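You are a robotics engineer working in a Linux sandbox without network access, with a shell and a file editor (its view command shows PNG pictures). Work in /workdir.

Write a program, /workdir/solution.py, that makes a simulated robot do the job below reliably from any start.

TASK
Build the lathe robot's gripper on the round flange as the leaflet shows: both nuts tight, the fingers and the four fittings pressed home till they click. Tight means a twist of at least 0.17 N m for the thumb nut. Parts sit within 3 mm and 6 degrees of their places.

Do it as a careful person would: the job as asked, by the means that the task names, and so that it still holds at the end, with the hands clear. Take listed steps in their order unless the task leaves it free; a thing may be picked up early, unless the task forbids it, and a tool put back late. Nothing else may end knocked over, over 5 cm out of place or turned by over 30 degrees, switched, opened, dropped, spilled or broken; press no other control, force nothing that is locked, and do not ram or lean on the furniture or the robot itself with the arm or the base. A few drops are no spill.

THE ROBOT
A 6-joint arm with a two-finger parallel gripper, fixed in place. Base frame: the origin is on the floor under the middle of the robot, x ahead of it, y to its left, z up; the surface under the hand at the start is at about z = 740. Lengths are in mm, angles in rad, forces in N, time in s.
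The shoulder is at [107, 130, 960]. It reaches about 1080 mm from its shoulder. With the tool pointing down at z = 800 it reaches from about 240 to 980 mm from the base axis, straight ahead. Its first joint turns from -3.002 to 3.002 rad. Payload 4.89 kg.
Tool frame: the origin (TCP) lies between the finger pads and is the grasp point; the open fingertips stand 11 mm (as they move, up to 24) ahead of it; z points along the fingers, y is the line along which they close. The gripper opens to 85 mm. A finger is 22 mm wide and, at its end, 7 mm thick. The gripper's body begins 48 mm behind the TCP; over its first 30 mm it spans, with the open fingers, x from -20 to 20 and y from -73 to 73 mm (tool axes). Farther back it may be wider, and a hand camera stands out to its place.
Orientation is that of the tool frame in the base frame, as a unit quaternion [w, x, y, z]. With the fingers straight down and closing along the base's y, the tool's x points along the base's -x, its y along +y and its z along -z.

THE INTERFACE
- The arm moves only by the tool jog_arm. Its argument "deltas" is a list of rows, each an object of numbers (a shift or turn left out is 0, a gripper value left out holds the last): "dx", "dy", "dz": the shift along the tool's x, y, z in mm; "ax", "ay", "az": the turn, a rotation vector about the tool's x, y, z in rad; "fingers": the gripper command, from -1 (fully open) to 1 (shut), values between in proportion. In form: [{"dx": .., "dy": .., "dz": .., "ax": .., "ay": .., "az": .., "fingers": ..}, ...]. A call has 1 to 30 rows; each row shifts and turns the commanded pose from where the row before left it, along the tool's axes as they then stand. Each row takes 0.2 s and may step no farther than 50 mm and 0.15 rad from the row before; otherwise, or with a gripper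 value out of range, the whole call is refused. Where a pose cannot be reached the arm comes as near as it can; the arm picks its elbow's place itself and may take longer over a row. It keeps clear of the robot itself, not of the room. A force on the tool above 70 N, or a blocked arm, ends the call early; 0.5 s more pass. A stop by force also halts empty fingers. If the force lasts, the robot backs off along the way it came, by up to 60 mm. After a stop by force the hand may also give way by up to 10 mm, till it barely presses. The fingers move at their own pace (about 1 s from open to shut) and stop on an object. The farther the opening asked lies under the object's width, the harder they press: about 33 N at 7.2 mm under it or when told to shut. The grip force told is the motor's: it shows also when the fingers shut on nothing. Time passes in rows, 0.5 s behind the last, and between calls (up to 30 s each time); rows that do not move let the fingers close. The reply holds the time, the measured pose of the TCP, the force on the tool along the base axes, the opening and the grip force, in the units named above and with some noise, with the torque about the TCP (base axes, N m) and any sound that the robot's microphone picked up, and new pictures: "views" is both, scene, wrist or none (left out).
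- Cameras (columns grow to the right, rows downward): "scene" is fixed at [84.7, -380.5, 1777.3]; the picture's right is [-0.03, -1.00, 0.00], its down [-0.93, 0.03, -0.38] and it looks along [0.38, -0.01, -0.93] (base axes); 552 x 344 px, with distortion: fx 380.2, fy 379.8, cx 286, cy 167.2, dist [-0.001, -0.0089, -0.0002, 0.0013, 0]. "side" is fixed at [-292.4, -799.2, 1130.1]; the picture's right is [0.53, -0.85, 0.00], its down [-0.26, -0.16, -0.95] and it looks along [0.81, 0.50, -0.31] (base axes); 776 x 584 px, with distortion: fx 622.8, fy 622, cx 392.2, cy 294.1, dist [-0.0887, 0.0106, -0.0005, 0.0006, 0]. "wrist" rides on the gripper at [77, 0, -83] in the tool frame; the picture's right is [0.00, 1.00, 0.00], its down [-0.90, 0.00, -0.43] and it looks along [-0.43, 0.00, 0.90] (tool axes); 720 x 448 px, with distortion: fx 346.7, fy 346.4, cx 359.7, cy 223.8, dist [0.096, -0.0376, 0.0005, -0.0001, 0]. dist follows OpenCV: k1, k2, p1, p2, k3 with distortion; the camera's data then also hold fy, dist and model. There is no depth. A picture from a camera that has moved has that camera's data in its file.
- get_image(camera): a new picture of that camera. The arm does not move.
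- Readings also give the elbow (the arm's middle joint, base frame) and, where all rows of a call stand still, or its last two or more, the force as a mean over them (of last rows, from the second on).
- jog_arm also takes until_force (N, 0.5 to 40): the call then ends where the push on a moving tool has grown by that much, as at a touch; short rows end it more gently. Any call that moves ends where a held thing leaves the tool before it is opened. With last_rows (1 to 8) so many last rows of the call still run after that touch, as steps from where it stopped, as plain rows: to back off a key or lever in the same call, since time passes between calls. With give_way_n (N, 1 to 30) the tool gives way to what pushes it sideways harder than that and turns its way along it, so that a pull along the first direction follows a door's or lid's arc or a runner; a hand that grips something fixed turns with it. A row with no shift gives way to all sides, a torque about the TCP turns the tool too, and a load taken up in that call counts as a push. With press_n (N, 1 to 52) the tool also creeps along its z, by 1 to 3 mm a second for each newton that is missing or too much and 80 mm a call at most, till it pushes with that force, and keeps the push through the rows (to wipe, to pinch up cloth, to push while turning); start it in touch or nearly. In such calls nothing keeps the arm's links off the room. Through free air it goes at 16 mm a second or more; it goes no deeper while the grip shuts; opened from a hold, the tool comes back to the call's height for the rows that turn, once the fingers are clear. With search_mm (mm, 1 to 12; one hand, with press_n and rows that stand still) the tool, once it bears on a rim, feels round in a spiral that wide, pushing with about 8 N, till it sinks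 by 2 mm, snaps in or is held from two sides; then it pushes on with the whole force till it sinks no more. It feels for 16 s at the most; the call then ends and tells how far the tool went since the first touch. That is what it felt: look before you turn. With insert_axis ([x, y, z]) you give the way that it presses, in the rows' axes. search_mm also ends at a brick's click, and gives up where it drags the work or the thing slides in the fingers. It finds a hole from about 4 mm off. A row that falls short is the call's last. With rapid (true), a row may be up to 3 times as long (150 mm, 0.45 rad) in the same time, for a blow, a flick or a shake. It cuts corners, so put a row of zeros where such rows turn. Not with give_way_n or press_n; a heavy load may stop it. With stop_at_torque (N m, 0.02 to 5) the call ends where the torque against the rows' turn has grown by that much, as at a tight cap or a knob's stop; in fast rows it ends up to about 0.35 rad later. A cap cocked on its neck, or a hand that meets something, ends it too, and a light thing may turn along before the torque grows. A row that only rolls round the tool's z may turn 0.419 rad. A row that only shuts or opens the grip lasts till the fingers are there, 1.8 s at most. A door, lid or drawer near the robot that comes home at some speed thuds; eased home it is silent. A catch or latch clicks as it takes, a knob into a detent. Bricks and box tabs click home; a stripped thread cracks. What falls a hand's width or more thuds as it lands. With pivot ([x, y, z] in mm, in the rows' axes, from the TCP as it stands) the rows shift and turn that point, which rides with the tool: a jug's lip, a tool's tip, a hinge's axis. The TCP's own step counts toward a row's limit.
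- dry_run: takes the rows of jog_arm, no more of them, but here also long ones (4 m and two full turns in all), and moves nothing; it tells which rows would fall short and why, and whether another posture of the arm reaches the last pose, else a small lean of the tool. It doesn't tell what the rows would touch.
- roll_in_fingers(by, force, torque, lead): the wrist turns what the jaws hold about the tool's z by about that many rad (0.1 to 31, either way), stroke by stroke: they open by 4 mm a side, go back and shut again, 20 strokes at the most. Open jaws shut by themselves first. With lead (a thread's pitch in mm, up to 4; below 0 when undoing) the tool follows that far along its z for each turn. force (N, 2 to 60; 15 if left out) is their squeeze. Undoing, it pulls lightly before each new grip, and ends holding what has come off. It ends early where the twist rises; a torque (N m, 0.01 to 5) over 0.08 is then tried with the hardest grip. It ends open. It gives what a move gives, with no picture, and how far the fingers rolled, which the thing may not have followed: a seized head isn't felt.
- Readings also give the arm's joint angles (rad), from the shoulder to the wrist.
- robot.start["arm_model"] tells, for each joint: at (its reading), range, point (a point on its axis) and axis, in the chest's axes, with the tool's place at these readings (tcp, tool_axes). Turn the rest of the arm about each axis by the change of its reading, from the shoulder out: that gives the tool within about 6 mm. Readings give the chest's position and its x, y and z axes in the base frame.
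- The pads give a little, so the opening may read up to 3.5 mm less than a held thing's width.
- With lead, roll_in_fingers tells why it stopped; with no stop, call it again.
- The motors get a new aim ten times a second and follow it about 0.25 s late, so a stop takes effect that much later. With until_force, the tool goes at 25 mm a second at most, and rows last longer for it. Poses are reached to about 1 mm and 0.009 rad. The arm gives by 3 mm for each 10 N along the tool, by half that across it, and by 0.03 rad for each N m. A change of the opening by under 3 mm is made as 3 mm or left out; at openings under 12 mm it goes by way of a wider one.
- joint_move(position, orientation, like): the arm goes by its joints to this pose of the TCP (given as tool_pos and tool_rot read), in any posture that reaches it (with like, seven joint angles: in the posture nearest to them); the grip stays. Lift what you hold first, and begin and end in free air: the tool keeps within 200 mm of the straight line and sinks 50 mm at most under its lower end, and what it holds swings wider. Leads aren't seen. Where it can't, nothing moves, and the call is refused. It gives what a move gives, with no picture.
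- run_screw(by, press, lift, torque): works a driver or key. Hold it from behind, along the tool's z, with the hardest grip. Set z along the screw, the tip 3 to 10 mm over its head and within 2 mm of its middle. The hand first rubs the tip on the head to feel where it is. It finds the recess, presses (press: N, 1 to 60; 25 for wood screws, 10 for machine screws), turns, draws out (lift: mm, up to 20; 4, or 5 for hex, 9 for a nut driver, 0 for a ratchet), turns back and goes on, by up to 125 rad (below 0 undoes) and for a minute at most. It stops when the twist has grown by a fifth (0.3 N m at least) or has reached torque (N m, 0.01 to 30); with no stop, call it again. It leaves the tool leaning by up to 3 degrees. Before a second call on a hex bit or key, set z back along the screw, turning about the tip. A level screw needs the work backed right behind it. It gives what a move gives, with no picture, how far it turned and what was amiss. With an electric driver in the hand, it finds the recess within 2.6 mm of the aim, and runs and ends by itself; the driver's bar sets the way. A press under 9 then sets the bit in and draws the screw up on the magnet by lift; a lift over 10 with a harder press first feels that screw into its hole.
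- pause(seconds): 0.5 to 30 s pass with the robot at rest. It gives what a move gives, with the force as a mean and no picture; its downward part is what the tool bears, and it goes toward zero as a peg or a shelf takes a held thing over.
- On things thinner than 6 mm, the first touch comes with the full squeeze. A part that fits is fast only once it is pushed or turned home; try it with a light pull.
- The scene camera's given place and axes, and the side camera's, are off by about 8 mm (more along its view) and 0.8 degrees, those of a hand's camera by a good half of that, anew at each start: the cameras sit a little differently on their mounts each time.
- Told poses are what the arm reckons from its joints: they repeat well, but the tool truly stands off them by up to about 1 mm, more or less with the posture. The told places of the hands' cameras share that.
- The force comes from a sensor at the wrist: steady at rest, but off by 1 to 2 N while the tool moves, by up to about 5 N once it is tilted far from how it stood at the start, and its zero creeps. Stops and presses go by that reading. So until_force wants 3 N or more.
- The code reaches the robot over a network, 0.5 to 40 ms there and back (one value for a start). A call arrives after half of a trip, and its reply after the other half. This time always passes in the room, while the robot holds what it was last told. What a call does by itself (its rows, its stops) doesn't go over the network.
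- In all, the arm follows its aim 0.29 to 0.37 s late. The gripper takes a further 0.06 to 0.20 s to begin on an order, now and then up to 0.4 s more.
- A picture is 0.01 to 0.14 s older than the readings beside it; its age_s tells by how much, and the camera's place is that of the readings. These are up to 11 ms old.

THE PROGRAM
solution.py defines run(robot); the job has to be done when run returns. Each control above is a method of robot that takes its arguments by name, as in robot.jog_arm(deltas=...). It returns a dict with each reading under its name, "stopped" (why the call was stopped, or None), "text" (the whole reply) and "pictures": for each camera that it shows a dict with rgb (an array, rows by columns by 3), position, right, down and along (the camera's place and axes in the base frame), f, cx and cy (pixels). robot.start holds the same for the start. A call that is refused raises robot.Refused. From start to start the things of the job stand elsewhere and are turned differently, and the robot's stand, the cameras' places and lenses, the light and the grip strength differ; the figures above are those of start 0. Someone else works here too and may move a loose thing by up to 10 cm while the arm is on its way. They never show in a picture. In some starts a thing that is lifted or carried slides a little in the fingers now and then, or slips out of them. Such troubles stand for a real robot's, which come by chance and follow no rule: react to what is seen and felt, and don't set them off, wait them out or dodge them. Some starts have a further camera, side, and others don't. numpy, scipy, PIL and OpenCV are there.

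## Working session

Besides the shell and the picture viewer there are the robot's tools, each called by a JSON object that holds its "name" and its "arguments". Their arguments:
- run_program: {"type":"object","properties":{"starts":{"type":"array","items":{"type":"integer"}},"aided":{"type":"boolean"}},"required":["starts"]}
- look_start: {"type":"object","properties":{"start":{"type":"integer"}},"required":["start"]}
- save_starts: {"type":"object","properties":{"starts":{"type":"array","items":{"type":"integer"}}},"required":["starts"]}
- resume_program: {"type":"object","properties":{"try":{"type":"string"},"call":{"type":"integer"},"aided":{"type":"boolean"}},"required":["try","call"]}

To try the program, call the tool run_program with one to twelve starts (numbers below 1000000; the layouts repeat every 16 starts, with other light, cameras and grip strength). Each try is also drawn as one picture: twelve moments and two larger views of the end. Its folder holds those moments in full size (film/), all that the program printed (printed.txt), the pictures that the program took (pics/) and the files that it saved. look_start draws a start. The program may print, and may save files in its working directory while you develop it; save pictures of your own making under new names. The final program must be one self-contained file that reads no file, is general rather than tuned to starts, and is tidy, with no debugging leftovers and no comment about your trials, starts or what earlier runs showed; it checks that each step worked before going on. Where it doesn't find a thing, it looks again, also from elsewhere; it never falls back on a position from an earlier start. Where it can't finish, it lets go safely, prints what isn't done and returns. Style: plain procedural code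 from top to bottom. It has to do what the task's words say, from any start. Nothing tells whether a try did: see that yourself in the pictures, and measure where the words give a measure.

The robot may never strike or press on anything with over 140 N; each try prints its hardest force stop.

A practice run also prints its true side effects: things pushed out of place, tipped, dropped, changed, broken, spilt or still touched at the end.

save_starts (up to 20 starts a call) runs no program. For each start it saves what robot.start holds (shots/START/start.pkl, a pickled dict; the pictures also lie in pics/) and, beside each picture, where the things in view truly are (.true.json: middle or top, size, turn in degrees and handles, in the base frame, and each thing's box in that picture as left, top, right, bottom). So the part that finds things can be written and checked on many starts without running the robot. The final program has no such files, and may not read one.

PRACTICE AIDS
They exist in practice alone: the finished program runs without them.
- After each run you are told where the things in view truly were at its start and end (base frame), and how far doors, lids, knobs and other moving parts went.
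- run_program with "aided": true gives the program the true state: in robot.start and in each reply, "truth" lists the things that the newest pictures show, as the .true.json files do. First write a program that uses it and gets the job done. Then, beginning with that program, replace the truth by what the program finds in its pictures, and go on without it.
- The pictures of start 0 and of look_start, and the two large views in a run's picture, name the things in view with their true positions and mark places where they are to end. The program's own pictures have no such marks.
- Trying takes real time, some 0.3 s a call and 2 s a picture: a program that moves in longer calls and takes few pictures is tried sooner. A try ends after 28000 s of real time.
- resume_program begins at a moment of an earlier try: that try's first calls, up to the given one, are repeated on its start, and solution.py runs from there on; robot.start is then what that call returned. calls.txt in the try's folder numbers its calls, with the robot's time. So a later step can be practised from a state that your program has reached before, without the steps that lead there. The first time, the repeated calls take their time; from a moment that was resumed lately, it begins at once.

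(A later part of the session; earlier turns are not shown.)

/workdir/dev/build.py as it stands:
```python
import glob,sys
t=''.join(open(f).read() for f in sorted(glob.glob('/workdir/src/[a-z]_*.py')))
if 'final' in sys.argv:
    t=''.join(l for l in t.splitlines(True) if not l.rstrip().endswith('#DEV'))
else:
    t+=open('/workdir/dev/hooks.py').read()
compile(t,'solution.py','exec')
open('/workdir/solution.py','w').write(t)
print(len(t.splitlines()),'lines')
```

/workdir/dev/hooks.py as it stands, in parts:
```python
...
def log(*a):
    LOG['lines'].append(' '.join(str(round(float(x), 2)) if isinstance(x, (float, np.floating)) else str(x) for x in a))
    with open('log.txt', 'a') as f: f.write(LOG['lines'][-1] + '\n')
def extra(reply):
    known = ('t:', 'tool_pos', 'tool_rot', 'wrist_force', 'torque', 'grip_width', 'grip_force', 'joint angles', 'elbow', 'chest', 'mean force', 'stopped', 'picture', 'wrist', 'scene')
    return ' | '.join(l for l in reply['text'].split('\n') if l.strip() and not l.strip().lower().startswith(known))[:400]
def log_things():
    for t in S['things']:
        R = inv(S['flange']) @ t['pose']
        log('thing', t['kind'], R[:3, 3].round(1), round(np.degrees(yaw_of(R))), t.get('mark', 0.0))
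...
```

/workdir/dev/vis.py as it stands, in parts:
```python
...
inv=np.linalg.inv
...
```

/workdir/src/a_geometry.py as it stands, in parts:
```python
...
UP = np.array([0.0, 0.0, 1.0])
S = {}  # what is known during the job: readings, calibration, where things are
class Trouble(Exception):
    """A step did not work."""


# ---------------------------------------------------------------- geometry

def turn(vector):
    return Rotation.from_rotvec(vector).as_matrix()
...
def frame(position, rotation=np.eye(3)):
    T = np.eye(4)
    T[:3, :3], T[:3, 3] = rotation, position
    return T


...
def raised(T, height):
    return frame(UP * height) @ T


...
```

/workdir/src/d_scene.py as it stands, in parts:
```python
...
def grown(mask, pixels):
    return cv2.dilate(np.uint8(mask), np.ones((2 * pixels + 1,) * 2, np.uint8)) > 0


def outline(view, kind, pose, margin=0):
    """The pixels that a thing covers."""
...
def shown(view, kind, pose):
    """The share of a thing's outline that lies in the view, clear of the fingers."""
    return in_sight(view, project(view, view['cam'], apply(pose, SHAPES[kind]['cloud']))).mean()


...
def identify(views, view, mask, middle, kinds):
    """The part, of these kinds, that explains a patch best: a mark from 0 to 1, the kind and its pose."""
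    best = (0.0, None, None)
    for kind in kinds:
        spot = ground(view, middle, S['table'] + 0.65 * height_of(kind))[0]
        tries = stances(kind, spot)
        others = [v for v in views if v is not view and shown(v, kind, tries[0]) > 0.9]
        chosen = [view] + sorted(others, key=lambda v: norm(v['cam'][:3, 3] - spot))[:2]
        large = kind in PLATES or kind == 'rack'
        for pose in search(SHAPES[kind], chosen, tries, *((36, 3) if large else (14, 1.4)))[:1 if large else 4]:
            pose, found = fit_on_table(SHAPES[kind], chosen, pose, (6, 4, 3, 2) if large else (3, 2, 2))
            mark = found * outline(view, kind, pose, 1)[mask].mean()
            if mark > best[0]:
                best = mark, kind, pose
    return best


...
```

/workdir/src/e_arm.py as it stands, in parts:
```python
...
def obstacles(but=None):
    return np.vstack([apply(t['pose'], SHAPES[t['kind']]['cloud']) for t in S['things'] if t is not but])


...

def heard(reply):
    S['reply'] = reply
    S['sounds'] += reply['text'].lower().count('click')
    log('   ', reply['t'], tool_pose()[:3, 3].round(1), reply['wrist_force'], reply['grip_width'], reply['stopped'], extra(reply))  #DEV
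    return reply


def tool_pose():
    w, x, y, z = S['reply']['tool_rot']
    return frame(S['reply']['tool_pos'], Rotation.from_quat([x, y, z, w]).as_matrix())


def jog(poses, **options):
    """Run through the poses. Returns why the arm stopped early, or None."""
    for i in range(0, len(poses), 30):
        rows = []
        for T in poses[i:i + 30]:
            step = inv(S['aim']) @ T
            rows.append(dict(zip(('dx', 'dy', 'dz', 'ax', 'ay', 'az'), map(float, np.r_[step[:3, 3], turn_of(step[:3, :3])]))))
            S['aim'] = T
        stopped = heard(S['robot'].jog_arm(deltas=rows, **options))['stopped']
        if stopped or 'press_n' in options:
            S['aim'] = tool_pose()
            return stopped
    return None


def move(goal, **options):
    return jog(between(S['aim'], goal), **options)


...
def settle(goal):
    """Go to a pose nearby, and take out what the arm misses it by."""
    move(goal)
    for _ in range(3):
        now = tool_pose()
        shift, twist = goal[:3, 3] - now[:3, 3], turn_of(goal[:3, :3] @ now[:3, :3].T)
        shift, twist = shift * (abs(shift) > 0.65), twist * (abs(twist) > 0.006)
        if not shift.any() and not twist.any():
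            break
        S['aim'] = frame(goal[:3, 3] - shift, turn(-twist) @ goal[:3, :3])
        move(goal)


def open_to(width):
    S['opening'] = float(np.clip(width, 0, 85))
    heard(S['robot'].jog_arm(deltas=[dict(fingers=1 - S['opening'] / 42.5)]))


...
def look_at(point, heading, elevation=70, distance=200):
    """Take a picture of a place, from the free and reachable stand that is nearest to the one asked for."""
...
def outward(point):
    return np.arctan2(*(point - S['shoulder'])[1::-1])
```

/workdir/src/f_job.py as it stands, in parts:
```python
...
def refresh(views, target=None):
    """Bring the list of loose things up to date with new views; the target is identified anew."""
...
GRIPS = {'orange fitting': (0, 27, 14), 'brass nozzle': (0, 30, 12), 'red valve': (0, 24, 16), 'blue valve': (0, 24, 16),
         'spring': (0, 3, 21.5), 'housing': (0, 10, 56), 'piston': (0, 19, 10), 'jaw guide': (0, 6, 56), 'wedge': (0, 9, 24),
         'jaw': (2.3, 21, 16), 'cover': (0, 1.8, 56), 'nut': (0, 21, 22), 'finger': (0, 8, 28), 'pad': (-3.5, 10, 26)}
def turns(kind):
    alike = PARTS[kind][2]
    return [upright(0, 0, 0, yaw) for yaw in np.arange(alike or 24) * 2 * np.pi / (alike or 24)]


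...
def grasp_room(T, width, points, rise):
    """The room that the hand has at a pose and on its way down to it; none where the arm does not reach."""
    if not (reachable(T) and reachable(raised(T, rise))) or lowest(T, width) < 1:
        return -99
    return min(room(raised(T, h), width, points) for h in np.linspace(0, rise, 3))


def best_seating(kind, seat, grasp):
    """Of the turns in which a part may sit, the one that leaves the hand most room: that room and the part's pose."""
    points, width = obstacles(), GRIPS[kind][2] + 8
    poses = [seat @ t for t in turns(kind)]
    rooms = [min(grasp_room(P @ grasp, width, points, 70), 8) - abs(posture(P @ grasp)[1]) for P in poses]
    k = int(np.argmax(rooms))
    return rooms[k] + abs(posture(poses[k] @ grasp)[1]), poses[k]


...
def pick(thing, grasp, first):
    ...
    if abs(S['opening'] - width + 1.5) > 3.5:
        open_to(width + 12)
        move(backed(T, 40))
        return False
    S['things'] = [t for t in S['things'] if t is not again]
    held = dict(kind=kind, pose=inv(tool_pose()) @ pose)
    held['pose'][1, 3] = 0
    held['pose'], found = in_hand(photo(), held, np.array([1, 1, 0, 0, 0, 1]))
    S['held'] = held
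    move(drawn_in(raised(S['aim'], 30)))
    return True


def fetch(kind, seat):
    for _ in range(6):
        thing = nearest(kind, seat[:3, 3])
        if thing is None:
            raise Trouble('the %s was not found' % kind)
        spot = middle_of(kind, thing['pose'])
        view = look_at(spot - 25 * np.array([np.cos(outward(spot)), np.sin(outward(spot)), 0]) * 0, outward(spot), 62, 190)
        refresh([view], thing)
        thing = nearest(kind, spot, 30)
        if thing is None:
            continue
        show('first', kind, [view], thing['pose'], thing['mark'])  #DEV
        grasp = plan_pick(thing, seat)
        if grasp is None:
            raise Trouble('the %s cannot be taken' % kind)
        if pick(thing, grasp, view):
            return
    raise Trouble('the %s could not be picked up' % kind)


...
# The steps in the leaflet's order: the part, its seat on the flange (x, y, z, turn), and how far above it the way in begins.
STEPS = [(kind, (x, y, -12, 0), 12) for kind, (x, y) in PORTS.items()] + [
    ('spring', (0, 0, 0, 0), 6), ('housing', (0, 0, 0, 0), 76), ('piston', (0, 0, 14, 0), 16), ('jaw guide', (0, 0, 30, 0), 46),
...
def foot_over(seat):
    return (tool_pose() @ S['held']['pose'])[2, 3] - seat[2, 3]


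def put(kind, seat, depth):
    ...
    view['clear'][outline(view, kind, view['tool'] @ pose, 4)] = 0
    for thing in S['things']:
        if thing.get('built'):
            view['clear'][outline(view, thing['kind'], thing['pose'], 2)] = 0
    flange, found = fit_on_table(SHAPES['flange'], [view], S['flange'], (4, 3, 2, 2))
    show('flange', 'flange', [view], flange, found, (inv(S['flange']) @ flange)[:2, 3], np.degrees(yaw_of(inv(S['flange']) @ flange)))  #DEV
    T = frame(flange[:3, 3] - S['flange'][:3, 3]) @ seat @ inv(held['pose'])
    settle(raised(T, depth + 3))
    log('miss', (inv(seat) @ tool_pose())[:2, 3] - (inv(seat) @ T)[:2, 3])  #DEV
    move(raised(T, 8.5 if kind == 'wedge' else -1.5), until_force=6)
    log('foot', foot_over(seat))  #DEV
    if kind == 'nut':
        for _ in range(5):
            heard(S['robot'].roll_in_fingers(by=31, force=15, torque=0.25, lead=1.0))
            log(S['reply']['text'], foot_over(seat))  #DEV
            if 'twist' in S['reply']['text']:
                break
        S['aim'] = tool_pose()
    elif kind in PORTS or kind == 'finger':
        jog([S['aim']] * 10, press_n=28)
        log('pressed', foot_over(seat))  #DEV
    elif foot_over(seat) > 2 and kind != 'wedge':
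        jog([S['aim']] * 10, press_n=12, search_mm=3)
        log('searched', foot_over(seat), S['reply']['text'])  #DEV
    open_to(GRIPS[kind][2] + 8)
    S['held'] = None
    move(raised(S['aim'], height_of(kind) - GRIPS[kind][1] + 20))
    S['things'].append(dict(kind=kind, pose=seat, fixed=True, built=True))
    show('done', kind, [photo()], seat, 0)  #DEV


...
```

```bash
cd /workdir/runs/010_start0 && ls && grep -v '^photo' log.txt | awk 'NR>22' | cut -c1-230 | head -120; grep -E '#|miss|foot|pressed|searched|END' log.txt | tail -42 | cut -c1-200
```

```text
calls.txt
film
film.png
log.txt
pics
printed.txt
sheet0.jpg
solution.py
views.pkl
thing jaw guide [-184.6   -5.5  -36. ] -165 0.78
thing rack [240.   85.2 -36. ] -180 0.73
thing orange fitting [307.5  85.2 -31. ] -180 0.72
thing brass nozzle [217.5  85.2 -31. ] -180 0.69
thing finger [357.9 134.6 -36. ] -17 0.71
thing piston [-340.3   65.6  -36. ] 136 0.72
thing jaw [-79.9  67.3 -36. ] 166 0.67
thing finger [310. 186. -36.] -120 0.69
thing jaw [242.1 -11.2 -36. ] 116 0.68
thing spring [-217.  -160.5  -36. ] 135 0.78
thing jaw [-294.4  341.7  -36. ] 54 0.53
thing jaw [-526.2  310.5  -36. ] 54 0.56
thing jaw [570.  348.8 -36. ] 125 0.74
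thing jaw [319.8 348.  -36. ] 125 0.73
thing jaw [260.2 339.  -36. ] 54 0.55
thing nut [337.6 -35.1 -36. ] 135 0.79
thing nut [106.9  -4.2 -36. ] 135 0.76
thing wedge [-278.3  102.1  -36. ] -143 0.85
thing pad [106.9 -72.5 -36. ] 173 0.57
thing pad [ 387.9 -122.8  -36. ] 5 0.65
thing blue valve [ 348.1 -126.7  -36. ] 135 0.58
thing red valve [241.9 127.  -36. ] 135 0.65
STEP orange fitting
    50.8 [ 327.3 -616.7  973.9] [0.1, -0.7, -0.4] 0.0 None joints allow a turn about the tool's z of: [3.142, -2.793]
    52.0 [ 326.9 -616.3  860.8] [-0.1, 0.0, -0.1] 0.0 None joints allow a turn about the tool's z of: [3.142, -2.793]
  # first orange fitting 16 [307.54  85.21 -31.  ] -180.0 found 0.72
    54.2 [ 326.8 -616.2  861. ] [-0.2, 0.0, 0.5] 44.8 None joints allow a turn about the tool's z of: [3.142, -2.793]
    55.2 [ 330.9 -623.5  860.8] [-0.2, 0.0, -0.4] 45.2 None joints allow a turn about the tool's z of: [2.967, -2.967]
    56.0 [ 331.1 -623.1  849.3] [0.6, -0.2, 0.2] 45.2 None joints allow a turn about the tool's z of: [2.967, -2.967]
  # last orange fitting 17 [307.37  85.21 -31.  ] -179.7 found 0.68
    57.3 [ 331.1 -623.1  849.3] [0.8, -0.1, 0.4] 26.0 None joints allow a turn about the tool's z of: [2.967, -2.967]
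    58.1 [ 331.  -623.4  829. ] [0.1, -0.3, -0.2] 26.0 None joints allow a turn about the tool's z of: [2.967, -2.967]
    59.0 [ 330.1 -623.5  828.6] [0.1, -0.1, 0.2] 26.0 None joints allow a turn about the tool's z of: [2.967, -2.967]
    60.9 [ 329.9 -623.6  795.3] [0.3, -0.2, 0.6] 26.0 None joints allow a turn about the tool's z of: [2.967, -2.967]
    61.8 [ 329.9 -623.5  795.4] [0.3, -0.1, 0.8] 26.0 None joints allow a turn about the tool's z of: [2.967, -2.967]
    63.0 [ 329.9 -623.5  795.4] [0.5, -0.1, 0.7] 14.0 None joints allow a turn about the tool's z of: [2.967, -2.967]
  # hand orange fitting 18 [307.27  85.48 -30.58] 179.9 found 0.48 [-0.35  0.82  0.    0.    0.    0.01]
    63.8 [ 329.9 -623.6  825.7] [-0.2, -0.5, -0.4] 14.0 None joints allow a turn about the tool's z of: [2.967, -2.967]
    65.0 [ 329.9 -623.5  896.4] [0.1, -0.2, -0.5] 14.0 None joints allow a turn about the tool's z of: [2.967, -2.967]
    67.1 [ 500.1 -404.8  896.4] [0.1, -0.3, -0.5] 14.0 None joints allow a turn about the tool's z of: [2.967, -3.142]
    68.1 [ 500.7 -404.7  850.7] [0.3, -0.6, 0.1] 14.0 None joints allow a turn about the tool's z of: [2.967, -3.142]
  # hand orange fitting 19 [31.97 52.24 22.84] -165.0 found 0.69 [-0.93 -0.13  1.48  0.   -0.11  0.01]
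  # flange flange 19 [-0.19  0.27  0.  ] 0.0 found 0.52 [-0.19  0.27] 0.02
    69.0 [ 500.5 -404.8  829.5] [0.4, 0.0, 0.4] 14.0 None joints allow a turn about the tool's z of: [2.967, -3.142]
    69.8 [ 500.7 -405.9  829.3] [-0.1, -0.4, -0.1] 14.0 None joints allow a turn about the tool's z of: [2.967, -3.142]
miss [-0.45  0.09]
    71.4 [ 501.2 -405.7  814.6] [0.1, -0.5, 0.5] 14.0 stopped in row 1: the force on the tool changed by as much as was asked; the commanded pose now lies on the row's line, as far along as the tool got joints allow a turn about t
foot 0.2
    74.0 [ 501.5 -405.5  813.4] [-0.5, 5.6, 28.6] 14.0 None joints allow a turn about the tool's z of: [2.967, -3.142] | heard: snap
pressed -1.0
    76.0 [ 501.6 -405.5  813.3] [0.8, 0.1, 0.5] 22.8 None joints allow a turn about the tool's z of: [2.967, -3.142]
    77.0 [ 500.3 -405.3  850.8] [0.4, 0.2, 0.0] 22.8 None joints allow a turn about the tool's z of: [2.967, -3.142]
  # done orange fitting 20 [ 32.  52. -12.] -165.0 found 0.0
STEP brass nozzle
    77.9 [ 500.4 -405.1  860.6] [0.3, -0.1, -0.4] 22.8 None joints allow a turn about the tool's z of: [2.967, -3.142]
    79.6 [ 386.9 -553.1  860.1] [0.4, 0.3, -0.6] 22.8 None joints allow a turn about the tool's z of: [3.142, -2.793]
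  # first brass nozzle 21 [217.54  85.16 -31.  ] -180.0 found 0.69
    81.0 [ 387.4 -553.   860.3] [0.5, -0.1, 0.0] 44.8 None joints allow a turn about the tool's z of: [3.142, -2.793]
    82.3 [ 392.8 -560.4  860.5] [-0.2, 0.1, -0.4] 44.8 None joints allow a turn about the tool's z of: [2.967, -3.142]
    83.1 [ 392.5 -560.3  859.5] [-0.1, -0.3, -0.1] 44.8 None joints allow a turn about the tool's z of: [2.967, -3.142]
  # last brass nozzle 22 [217.46  85.33 -31.  ] 179.7 found 0.66
    84.3 [ 392.5 -560.3  859.5] [-0.1, -0.1, -0.2] 23.6 None joints allow a turn about the tool's z of: [2.967, -3.142]
    85.2 [ 393.5 -560.3  838.2] [0.2, 0.0, 0.2] 23.6 None joints allow a turn about the tool's z of: [2.967, -3.142]
    86.0 [ 392.8 -559.9  850.2] [0.3, 0.0, -0.6] 23.6 None joints allow a turn about the tool's z of: [2.967, -2.967]
    86.8 [ 393.5 -561.2  850.1] [-0.1, 0.1, 0.1] 23.6 None joints allow a turn about the tool's z of: [2.967, -2.967]
    87.6 [ 393.5 -559.9  850.1] [0.0, -0.1, -0.1] 23.6 None joints allow a turn about the tool's z of: [2.967, -2.967]
    90.3 [ 393.8 -559.4  798.5] [0.4, 0.0, 0.2] 23.6 None joints allow a turn about the tool's z of: [2.967, -2.967]
    91.1 [ 393.8 -559.4  798.8] [0.2, -0.3, 0.1] 23.6 None joints allow a turn about the tool's z of: [2.967, -2.967]
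    92.3 [ 393.8 -559.4  798.8] [0.0, -0.1, 0.2] 12.0 None joints allow a turn about the tool's z of: [2.967, -2.967]
  # hand brass nozzle 23 [217.16  85.55 -30.54] 179.9 found 0.53 [-0.16  0.63  0.    0.    0.   -0.01]
    93.2 [ 393.7 -559.4  829.4] [-0.2, -0.7, -0.7] 12.0 None joints allow a turn about the tool's z of: [2.967, -2.967]
    94.4 [ 393.6 -559.1  899.5] [0.3, 0.2, -1.1] 12.0 None joints allow a turn about the tool's z of: [2.967, -2.967]
    96.4 [ 545.3 -359.1  901.9] [0.6, 0.6, -0.6] 12.0 None joints allow a turn about the tool's z of: [3.142, -2.967]
    97.5 [ 545.5 -359.4  856.8] [0.4, -0.1, -0.7] 12.0 None joints allow a turn about the tool's z of: [3.142, -2.967]
  # hand brass nozzle 24 [-32.6   51.35  27.54] -149.8 found 0.65 [ 0.55 -0.   -0.12  0.   -0.6   0.01]
  # flange flange 24 [-0.11  0.2   0.  ] 0.1 found 0.47 [-0.11  0.2 ] 0.07
    98.3 [ 545.6 -359.3  834.7] [0.3, -0.5, -0.1] 12.0 None joints allow a turn about the tool's z of: [3.142, -2.967]
    99.2 [ 545.5 -360.1  832.8] [0.4, -0.3, -0.6] 12.0 None joints allow a turn about the tool's z of: [3.142, -2.967]
miss [0.07 0.46]
    100.7 [ 545.8 -360.5  818.4] [0.1, -0.4, -0.3] 12.0 stopped in row 1: the force on the tool changed by as much as was asked; the commanded pose now lies on the row's line, as far along as the tool got joints allow a turn about
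foot 0.61
    103.4 [ 546.6 -360.5  815.1] [-2.6, 3.6, 26.3] 12.0 None joints allow a turn about the tool's z of: [3.142, -2.967] | heard: snap
pressed -2.69
    105.2 [ 546.7 -360.5  815.1] [-0.5, 0.2, 0.0] 19.6 None joints allow a turn about the tool's z of: [3.142, -2.967]
    106.2 [ 546.2 -360.2  869.3] [0.6, -0.1, 0.1] 19.6 None joints allow a turn about the tool's z of: [3.142, -2.967]
  # done brass nozzle 25 [-32.  52. -12.] -150.0 found 0.0
STEP red valve
    108.5 [ 399.7 -599.2  868.4] [-0.2, 0.6, 0.0] 19.6 None joints allow a turn about the tool's z of: [3.142, -2.793]
    109.3 [ 400.  -599.   834.2] [0.7, 0.5, -0.2] 19.6 None joints allow a turn about the tool's z of: [3.142, -2.793]
  # first red valve 26 [241.42 126.6  -36.  ] 135.4 found 0.68
    111.0 [ 400.  -598.9  834.3] [0.8, 0.2, -0.1] 44.8 None joints allow a turn about the tool's z of: [3.142, -2.793]
    111.8 [ 404.8 -605.5  834.3] [0.3, 0.5, 0.5] 44.8 None joints allow a turn about the tool's z of: [3.142, -2.793]
    112.7 [ 405.1 -605.6  813.7] [0.1, 0.0, 0.8] 44.8 None joints allow a turn about the tool's z of: [3.142, -2.793]
  # last red valve 27 [241.39 126.87 -36.  ] 138.1 found 0.65
    113.9 [ 405.1 -605.6  813.8] [0.3, 0.0, 0.8] 27.6 None joints allow a turn about the tool's z of: [3.142, -2.793]
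    114.7 [ 405.  -605.8  792.6] [0.1, -0.3, 0.8] 27.6 None joints allow a turn about the tool's z of: [3.142, -2.793]
    115.5 [ 406.3 -605.6  806. ] [0.2, -0.2, -0.2] 27.6 None joints allow a turn about the tool's z of: [3.142, -2.793]
    116.3 [ 406.3 -605.6  805.8] [0.2, -0.1, 0.0] 27.6 None joints allow a turn about the tool's z of: [3.142, -2.793]
    117.2 [ 406.  -606.5  805.7] [-0.1, -0.2, 0.2] 27.6 None joints allow a turn about the tool's z of: [3.142, -2.793]
    118.5 [ 405.8 -606.5  787.2] [0.4, 0.1, 0.6] 27.6 None joints allow a turn about the tool's z of: [3.142, -2.793]
    119.3 [ 405.8 -606.6  787.4] [0.1, 0.2, 0.6] 27.6 None joints allow a turn about the tool's z of: [3.142, -2.793]
    120.6 [ 405.8 -606.6  787.5] [0.2, -0.1, 0.7] 16.0 None joints allow a turn about the tool's z of: [3.142, -2.793]
  # hand red valve 28 [241.09 126.7  -35.61] 135.4 found 0.61 [-0.02  0.69  0.    0.    0.    0.  ]
    121.4 [ 406.2 -606.7  817.4] [0.2, 0.3, -0.4] 16.0 None joints allow a turn about the tool's z of: [3.142, -2.793]
    122.7 [ 406.3 -607.3  893.9] [0.7, 0.4, -0.2] 16.0 None joints allow a turn about the tool's z of: [3.142, -2.793]
    124.8 [ 426.1 -332.8  895. ] [0.5, -0.5, -0.7] 16.0 None joints allow a turn about the tool's z of: [2.967, -2.967]
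    125.8 [ 426.2 -333.2  849.2] [0.2, -0.1, 0.5] 16.0 None joints allow a turn about the tool's z of: [2.967, -2.967]
  # hand red valve 29 [ 34.25 -51.81  25.36] 135.4 found 0.8 [-0.44 -0.1   0.74  0.   -0.45  0.01]
  # flange flange 29 [-0.06  0.03  0.  ] -0.0 found 0.68 [-0.06  0.03] -0.03
    126.7 [ 426.  -333.1  828.1] [-0.1, -0.2, 0.3] 16.0 None joints allow a turn about the tool's z of: [2.967, -2.967]
    127.5 [ 427.1 -332.1  826.2] [-0.5, 0.1, 0.0] 16.0 None joints allow a turn about the tool's z of: [2.967, -2.967]
miss [-0.29  0.14]
    129.0 [ 427.5 -331.6  811.9] [0.5, -0.2, -0.2] 16.0 stopped in row 1: the force on the tool changed by as much as was asked; the commanded pose now lies on the row's line, as far along as the tool got joints allow a turn about
foot 0.4
    131.7 [ 427.8 -332.   809.1] [-3.5, 5.8, 27.5] 15.6 None joints allow a turn about the tool's z of: [2.967, -2.967] | heard: snap
pressed -2.4
    133.1 [ 427.8 -331.9  809.1] [-0.3, 0.2, 0.5] 24.4 None joints allow a turn about the tool's z of: [2.967, -2.967]
    133.9 [ 427.9 -331.7  833.5] [-0.3, -0.3, 0.0] 24.4 None joints allow a turn about the tool's z of: [2.967, -2.967]
  # done red valve 30 [ 32. -52. -12.] 135.0 found 0.0
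STEP blue valve
  # hand blue valve 33 [ 347.61 -126.75  -35.79] 134.5 found 0.64 [-0.36  0.83  0.    0.    0.    0.01]
  # hand blue valve 34 [-31.53 -50.84  24.73] -165.4 found 0.83 [-0.33 -0.05  0.66  0.   -0.52  0.  ]
  # flange flange 34 [0.07 0.06 0.  ] 0.0 found 0.74 [0.07 0.06] 0.03
miss [-0.1  -0.63]
foot 10.1
pressed -1.1
  # done blue valve 35 [-32. -52. -12.] -165.0 found 0.0
  # first spring 36 [-216.9  -160.33  -36.  ] 134.8 found 0.67
  # last spring 37 [-217.09 -160.08  -36.  ] 134.8 found 0.69
  # hand spring 38 [-217.32 -160.75  -35.63] 134.8 found 0.63 [ 0.42  0.57  0.    0.    0.   -0.02]
  # hand spring 39 [ 0.42 -0.19 29.98] 89.9 found 0.7 [-0.36  0.09  0.55  0.    0.34  0.01]
  # flange flange 39 [-0.25  0.24  0.  ] -0.1 found 0.59 [-0.25  0.24] -0.11
miss [-0.3  -0.35]
foot 0.0
  # done spring 40 [-0.  0.  0.] 90.0 found 0.0
  # first housing 41 [ -44.19 -133.56  -36.  ] 166.2 found 0.83
  # last housing 42 [ -44.27 -133.34  -36.  ] 166.2 found 0.87
  # hand housing 43 [ -44.19 -133.56  -35.57] 166.2 found 0.66 [ 0.53  0.73  0.    0.    0.   -0.1 ]
  # hand housing 44 [ -0.05  -0.26 100.69] 0.1 found 0.78 [-0.09 -0.08  0.62  0.   -0.08  0.01]
  # flange flange 44 [0.19 0.   0.  ] 0.1 found 0.81 [0.19 0.  ] 0.06
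miss [ 0.03 -0.14]
foot 0.0
  # done housing 45 [-0.  0.  0.] -0.0 found 0.0
  # first piston 46 [-340.22   65.35  -36.  ] 134.6 found 0.66
  # last piston 47 [-340.45   65.02  -36.  ] 132.1 found 0.66
  # hand piston 48 [-340.41   64.77  -35.63] 134.5 found 0.53 [0.03 0.64 0.   0.   0.   0.03]
  # hand piston 49 [ 0.62 -0.01 54.4 ] 90.0 found 0.63 [ 0.29  0.1  -0.12  0.   -0.71  0.  ]
  # flange flange 49 [-0.1   0.38  0.  ] -0.0 found 0.66 [-0.1   0.38] -0.02
miss [ 0.03 -0.23]
foot 15.1
searched 1.29 t: 253.7
  # done piston 50 [-0.  0. 14.] 90.0 found 0.0
  # first jaw guide 51 [-184.64   -5.34  -36.  ] -165.4 found 0.77
  # last jaw guide 52 [-184.45   -5.35  -36.  ] -165.4 found 0.72
  # hand jaw guide 53 [-184.79   -5.6   -35.93] -165.4 found 0.68 [ 0.06  0.73  0.    0.    0.   -0.12]
  # hand jaw guide 54 [ -0.41  -1.05 101.56] 179.8 found 0.78 [-0.06  0.01  0.27  0.    0.08  0.02]
  # flange flange 54 [-0.02 -0.27  0.  ] 0.1 found 0.74 [-0.02 -0.27] 0.09
miss [ 0.3  -0.41]
foot -0.1
  # done jaw guide 55 [-0.  0. 30.] 180.0 found 0.0
  # first wedge 56 [-278.71  101.82  -36.  ] -143.6 found 0.76
END 287.2 real 197
```

View /workdir/runs/010_start0/sheet0.jpg

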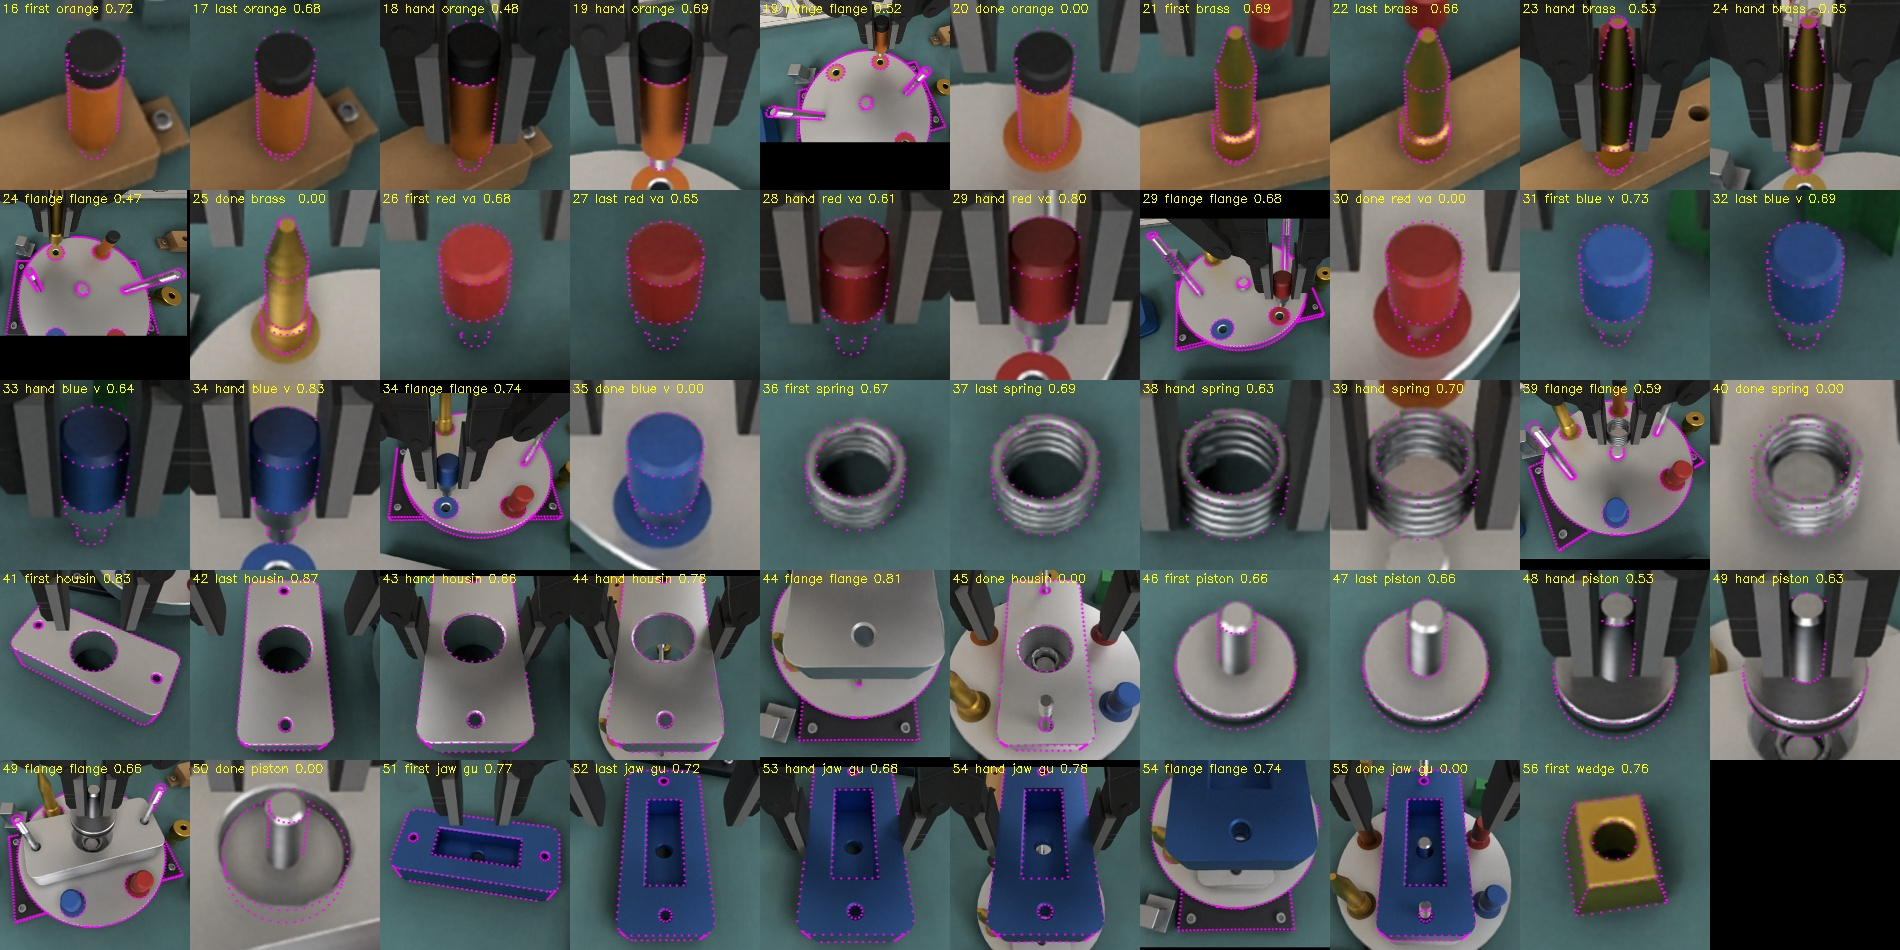

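```bash
cd /workdir && python - <<'EOF'
p='src/e_arm.py';t=open(p).read()
t=t.replace("""        stopped = heard(S['robot'].jog_arm(deltas=rows, **options))['stopped']
        if stopped or 'press_n' in options:
            S['aim'] = tool_pose()
            return stopped
""","""        reply = heard(S['robot'].jog_arm(deltas=rows, **options))
        if reply['stopped'] or 'press_n' in options or norm(tool_pose()[:3, 3] - S['aim'][:3, 3]) > 2:
            S['aim'] = frame(-GIVE * reply['wrist_force']) @ tool_pose()
        if reply['stopped']:
            return reply['stopped']
""").replace("count('click')","count('snap')")
t=t.replace("""def heard(reply):""","""GIVE = np.array([0.15, 0.15, 0.4])  # mm for each newton


def heard(reply):""")
open(p,'w').write(t)
p='src/f_job.py';t=open(p).read()
t=t.replace("""    points, width = obstacles(), GRIPS[kind][2] + 8
    poses = [seat @ t for t in turns(kind)]
    rooms = [min(grasp_room(P @ grasp, width""","""    points, width = obstacles(), GRIPS[kind][2] + 8
    poses = [seat @ t for t in turns(kind)]
    rooms = [min(grasp_room(raised(P @ grasp, 10 * (kind == 'wedge')), width""")
t=t.replace("8.5 if kind == 'wedge'","9.5 if kind == 'wedge'")
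t=t.replace("""    open_to(GRIPS[kind][2] + 8)
    S['held'] = None""","""    if S['reply']['wrist_force'][2] > 3:
        move(tool_pose())
    open_to(GRIPS[kind][2] + 8)
    S['held'] = None""")
t=t.replace("(x, y, -12, 0), 12)","(x, y, -12.5, 0), 12.5)")
open(p,'w').write(t)
p='src/d_scene.py';t=open(p).read()
t=t.replace("""            mark = found * outline(view, kind, pose, 1)[mask].mean()
""","""            inside = outline(view, kind, pose)
            mark = found * grown(inside, 1)[mask].mean() * min(1, 4 * mask.sum() / (inside.sum() + 1))
            mark *= min(1, max(shown(v, kind, pose) for v in chosen) / 0.7)
""")
open(p,'w').write(t)
p='dev/hooks.py';t=open(p).read()
t=t.replace("'wrist', 'scene')","'wrist', 'scene', 'joints allow')")
open(p,'w').write(t)
p='src/e_arm.py';t=open(p).read()
t=t.replace("reply['grip_width'], reply['stopped'], extra","reply['grip_width'], (reply['stopped'] or '')[:60], extra")
open(p,'w').write(t)
EOF
python dev/build.py
```

```text
1076 lines
```

{"name": "run_program", "arguments": {"starts": [0]}}

```text
start 0: the program ran to its end; ended at 251 s after 214 calls; force stops 0; side effects: none; picture: runs/011_start0/film.png
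truly, at the start (base frame, mm): coil spring middle [528.0, -80.0, 747.0], turned -7.0 degrees; cylinder housing middle [425.0, -221.0, 755.0], turned -149.0 degrees; piston middle [775.0, -152.0, 758.0], turned -176.0 degrees; jaw guide middle [615.0, -212.0, 752.0], turned 60.0 degrees; brass wedge middle [757.0, -222.0, 748.0], turned 81.0 degrees; cover plate middle [652.0, 4.0, 744.0], turned -56.0 degrees; sliding jaw middle [592.0, -337.0, 761.0], turned 31.0 degrees; grip pad middle [361.0, -371.0, 756.0], turned 38.0 degrees; sliding jaw middle [309.0, -510.0, 761.0], turned -20.0 degrees; grip pad middle [127.0, -534.0, 756.0], turned -129.0 degrees; gripper finger middle [400.0, -697.0, 764.0], turned 105.0 degrees; thumb nut middle [409.0, -419.0, 756.0], turned 38.0 degrees; gripper finger middle [330.0, -695.0, 764.0], turned -152.0 degrees; thumb nut middle [224.0, -561.0, 756.0], turned -13.0 degrees; red air valve middle [407.0, -607.0, 760.0], turned -120.0 degrees; brass nozzle middle [394.0, -560.0, 784.0], turned -135.0 degrees
truly, at the end (base frame, mm): coil spring middle [488.0, -347.0, 783.0], turned 23.0 degrees; cylinder housing middle [488.0, -346.0, 791.0], turned 45.0 degrees; piston middle [776.0, -152.0, 758.0], turned 171.0 degrees; jaw guide middle [615.0, -212.0, 752.0], turned 60.0 degrees; brass wedge middle [757.0, -222.0, 748.0], turned 81.0 degrees; cover plate middle [652.0, 4.0, 744.0], turned -56.0 degrees; sliding jaw middle [592.0, -337.0, 761.0], turned 31.0 degrees; grip pad middle [361.0, -371.0, 756.0], turned 38.0 degrees; sliding jaw middle [309.0, -510.0, 761.0], turned -20.0 degrees; grip pad middle [127.0, -534.0, 756.0], turned -129.0 degrees; gripper finger middle [400.0, -697.0, 764.0], turned 105.0 degrees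; thumb nut middle [409.0, -419.0, 756.0], turned 38.0 degrees; gripper finger middle [330.0, -695.0, 764.0], turned -152.0 degrees; thumb nut middle [224.0, -561.0, 756.0], turned -13.0 degrees; red air valve middle [429.0, -332.0, 783.0], turned -120.0 degrees; brass nozzle middle [547.0, -361.0, 802.0], turned -105.0 degrees
Not done: the arm was stopped on its way
```

```bash
cd /workdir/runs/011_start0 && grep -v '^photo' log.txt | tail -22 | cut -c1-230; grep -E 'thing|miss|foot|pressed|snap' log.txt | cut -c1-150; tail -3 calls.txt | cut -c1-600
```

```text
    231.3 [ 487.3 -346.2  804.8] [-0.6, -0.1, 0.5] 63.6  
    232.2 [ 487.  -346.2  844.1] [-0.4, 1.0, -0.4] 63.6  
  # done housing 45 [0. 0. 0.] 0.0 found 0.0
STEP piston
    233.4 [ 487.  -345.8  889.4] [0.1, -0.1, 0.0] 63.6  
    237.4 [ 765.5 -151.   889. ] [0.1, 0.2, -0.1] 63.6  
    238.4 [ 765.6 -151.5  843.9] [0.2, 0.1, 0.5] 63.6  
  # first piston 46 [-340.36   65.28  -36.  ] 134.6 found 0.66
    240.2 [ 765.6 -151.5  844.1] [0.2, 0.0, 0.5] 44.8  
    241.0 [ 773.8 -151.9  844.1] [-0.3, 0.2, 0.3] 44.8  
    241.8 [ 774.2 -152.2  821.7] [-0.6, 0.1, -0.5] 44.8  
  # last piston 47 [-340.25   65.5   -36.  ] 132.1 found 0.66
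    243.8 [ 774.2 -152.2  821.9] [-0.8, 0.0, -0.5] 21.6  
    244.6 [ 774.  -152.3  801.2] [0.1, -0.1, 0.3] 21.6  
    245.4 [ 774.  -152.   802.2] [0.0, -0.1, -0.3] 21.6  
    246.9 [ 774.2 -152.1  782.3] [-0.4, 0.1, 0.6] 21.6  
    247.7 [ 774.2 -152.1  782.4] [-0.5, 0.1, 0.8] 21.6  
    248.9 [ 774.2 -152.   782.4] [-0.4, 0.1, 0.7] 10.0  
  # hand piston 48 [-340.31   65.41  -35.7 ] 134.6 found 0.57 [0.16 0.61 0.   0.   0.   0.02]
    249.8 [ 774.  -152.1  812.1] [-0.4, 0.3, -0.4] 10.0  
    251.3 [ 773.8 -152.1  917.8] [-0.5, 0.2, -1.1] 0.0 stopped in row 3: the held thing left the tool; the commande 
END 251.3 real 187
thing flange [0. 0. 0.] 0 0.0
thing leaflet [ 25. 190. -36.] 0 0.0
thing housing [ -44.2 -133.6  -36. ] 166 0.84
thing cover [-363.2 -131.9  -36. ] -101 0.83
thing jaw guide [-184.6   -5.4  -36. ] -165 0.78
thing rack [240.  85. -36.] -180 0.73
thing orange fitting [307.5  85.1 -31. ] -180 0.72
thing brass nozzle [217.5  85.  -31. ] -180 0.69
thing finger [357.9 134.5 -36. ] -17 0.71
thing piston [-340.2   65.7  -36. ] 135 0.69
thing jaw [-80.   67.3 -36. ] 166 0.69
thing finger [310.  185.9 -36. ] -120 0.69
thing jaw [242.2 -11.2 -36. ] 115 0.69
thing spring [-217.  -160.6  -36. ] 135 0.77
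thing nut [337.8 -35.1 -36. ] 135 0.82
thing nut [107.   -4.1 -36. ] 135 0.74
thing wedge [-278.2  102.3  -36. ] -144 0.84
thing pad [107.  -72.4 -36. ] 173 0.56
thing pad [ 388. -123.  -36.] 4 0.66
thing blue valve [ 348.3 -126.8  -36. ] 135 0.7
thing red valve [241.8 126.8 -36. ] 135 0.66
miss [ 0.53 -0.13]
foot 12.0
    82.4 [ 501.6 -405.9  815.2] [-5.9, 5.5, 27.9] 13.6  heard: snap
pressed 0.9
miss [-0.48  0.37]
foot 11.1
    114.3 [ 546.9 -360.6  815.2] [-1.8, 8.8, 25.9] 12.0  heard: snap
pressed -1.5
miss [ 0.03 -0.35]
foot 10.2
    143.8 [ 427.8 -332.2  809.1] [-0.2, 5.5, 25.9] 16.0  heard: snap
pressed -2.0
miss [-0.31 -0.41]
foot 10.6
pressed 9.6
miss [-0.36  0.55]
foot -0.3
miss [-0.09  0.2 ]
foot -0.1
    251.3 [ 773.8 -152.1  917.8] [-0.5, 0.2, -1.1] 0.0 stopped in row 3: the held thing left the tool; the commande 
212 248.9 s get_image
213 249.8 s jog_arm
214 251.3 s jog_arm
```

```bash
cd /workdir && python - <<'EOF'
p='src/f_job.py';t=open(p).read()
t=t.replace("""    log('miss', (inv(seat) @ tool_pose())[:2, 3] - (inv(seat) @ T)[:2, 3])  #DEV
""","""    log('miss', (inv(T) @ tool_pose())[:2, 3])  #DEV
""")
t=t.replace("""    log('foot', foot_over(seat))  #DEV
    if kind == 'nut':""","""    log('foot', foot_over(seat), (inv(T) @ tool_pose())[:2, 3])  #DEV
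    if foot_over(seat) > {'wedge': 11, 'nut': 16, 'finger': 6}.get(kind, 2.5):
        jog([S['aim']] * 10, press_n=10, search_mm=3)
        log('searched', foot_over(seat), (inv(T) @ S['aim'])[:2, 3])  #DEV
    if kind == 'nut':""")
t=t.replace("""        log('pressed', foot_over(seat))  #DEV
    elif foot_over(seat) > 2 and kind != 'wedge':
        jog([S['aim']] * 10, press_n=12, search_mm=3)
        log('searched', foot_over(seat), S['reply']['text'])  #DEV
""","""        log('pressed', foot_over(seat), (inv(T) @ S['aim'])[:2, 3])  #DEV
""")
t=t.replace("""        move(tool_pose())
""","""        move(tool_pose())
        log('relaxed', foot_over(seat), (inv(T) @ tool_pose())[:2, 3], T[:3, :3].T @ S['reply']['wrist_force'])  #DEV
""")
t=t.replace("log(S['reply']['text'], foot_over(seat))","log('rolled', foot_over(seat), S['reply']['torque'])")
t=t.replace("""            fetch(kind, seat)
            put(kind, seat, depth)
""","""            for _ in range(3):
                try:
                    fetch(kind, seat)
                    put(kind, seat, depth)
                    break
                except Slipped:
                    log('SLIPPED', kind, (inv(S['flange']) @ tool_pose())[:3, 3], S['picked'])  #DEV
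                    S['held'] = None
                    open_to(0)
                    spot = tool_pose()[:3, 3] * [1, 1, 0] + UP * S['table']
                    refresh([look_at(spot, outward(spot), 75, 280)])
                    log_things()  #DEV
""")
t=t.replace("""    S['held'] = held
""","""    S['held'] = held
    S['picked'] = (inv(S['flange']) @ tool_pose())[:3, 3]  #DEV
""")
open(p,'w').write(t)
p='src/e_arm.py';t=open(p).read()
t=t.replace("""        if reply['stopped']:
            return""","""        if S['held'] and reply['grip_width'] < S['opening'] - 5:
            raise Slipped
        if reply['stopped']:
            return""")
open(p,'w').write(t)
p='src/a_geometry.py';t=open(p).read()
t=t.replace('''    """A step did not work."""
''','''    """A step did not work."""


class Slipped(Exception):
    """The held part has left the fingers."""
''')
open(p,'w').write(t)
EOF
python dev/build.py
```

```text
1094 lines
```

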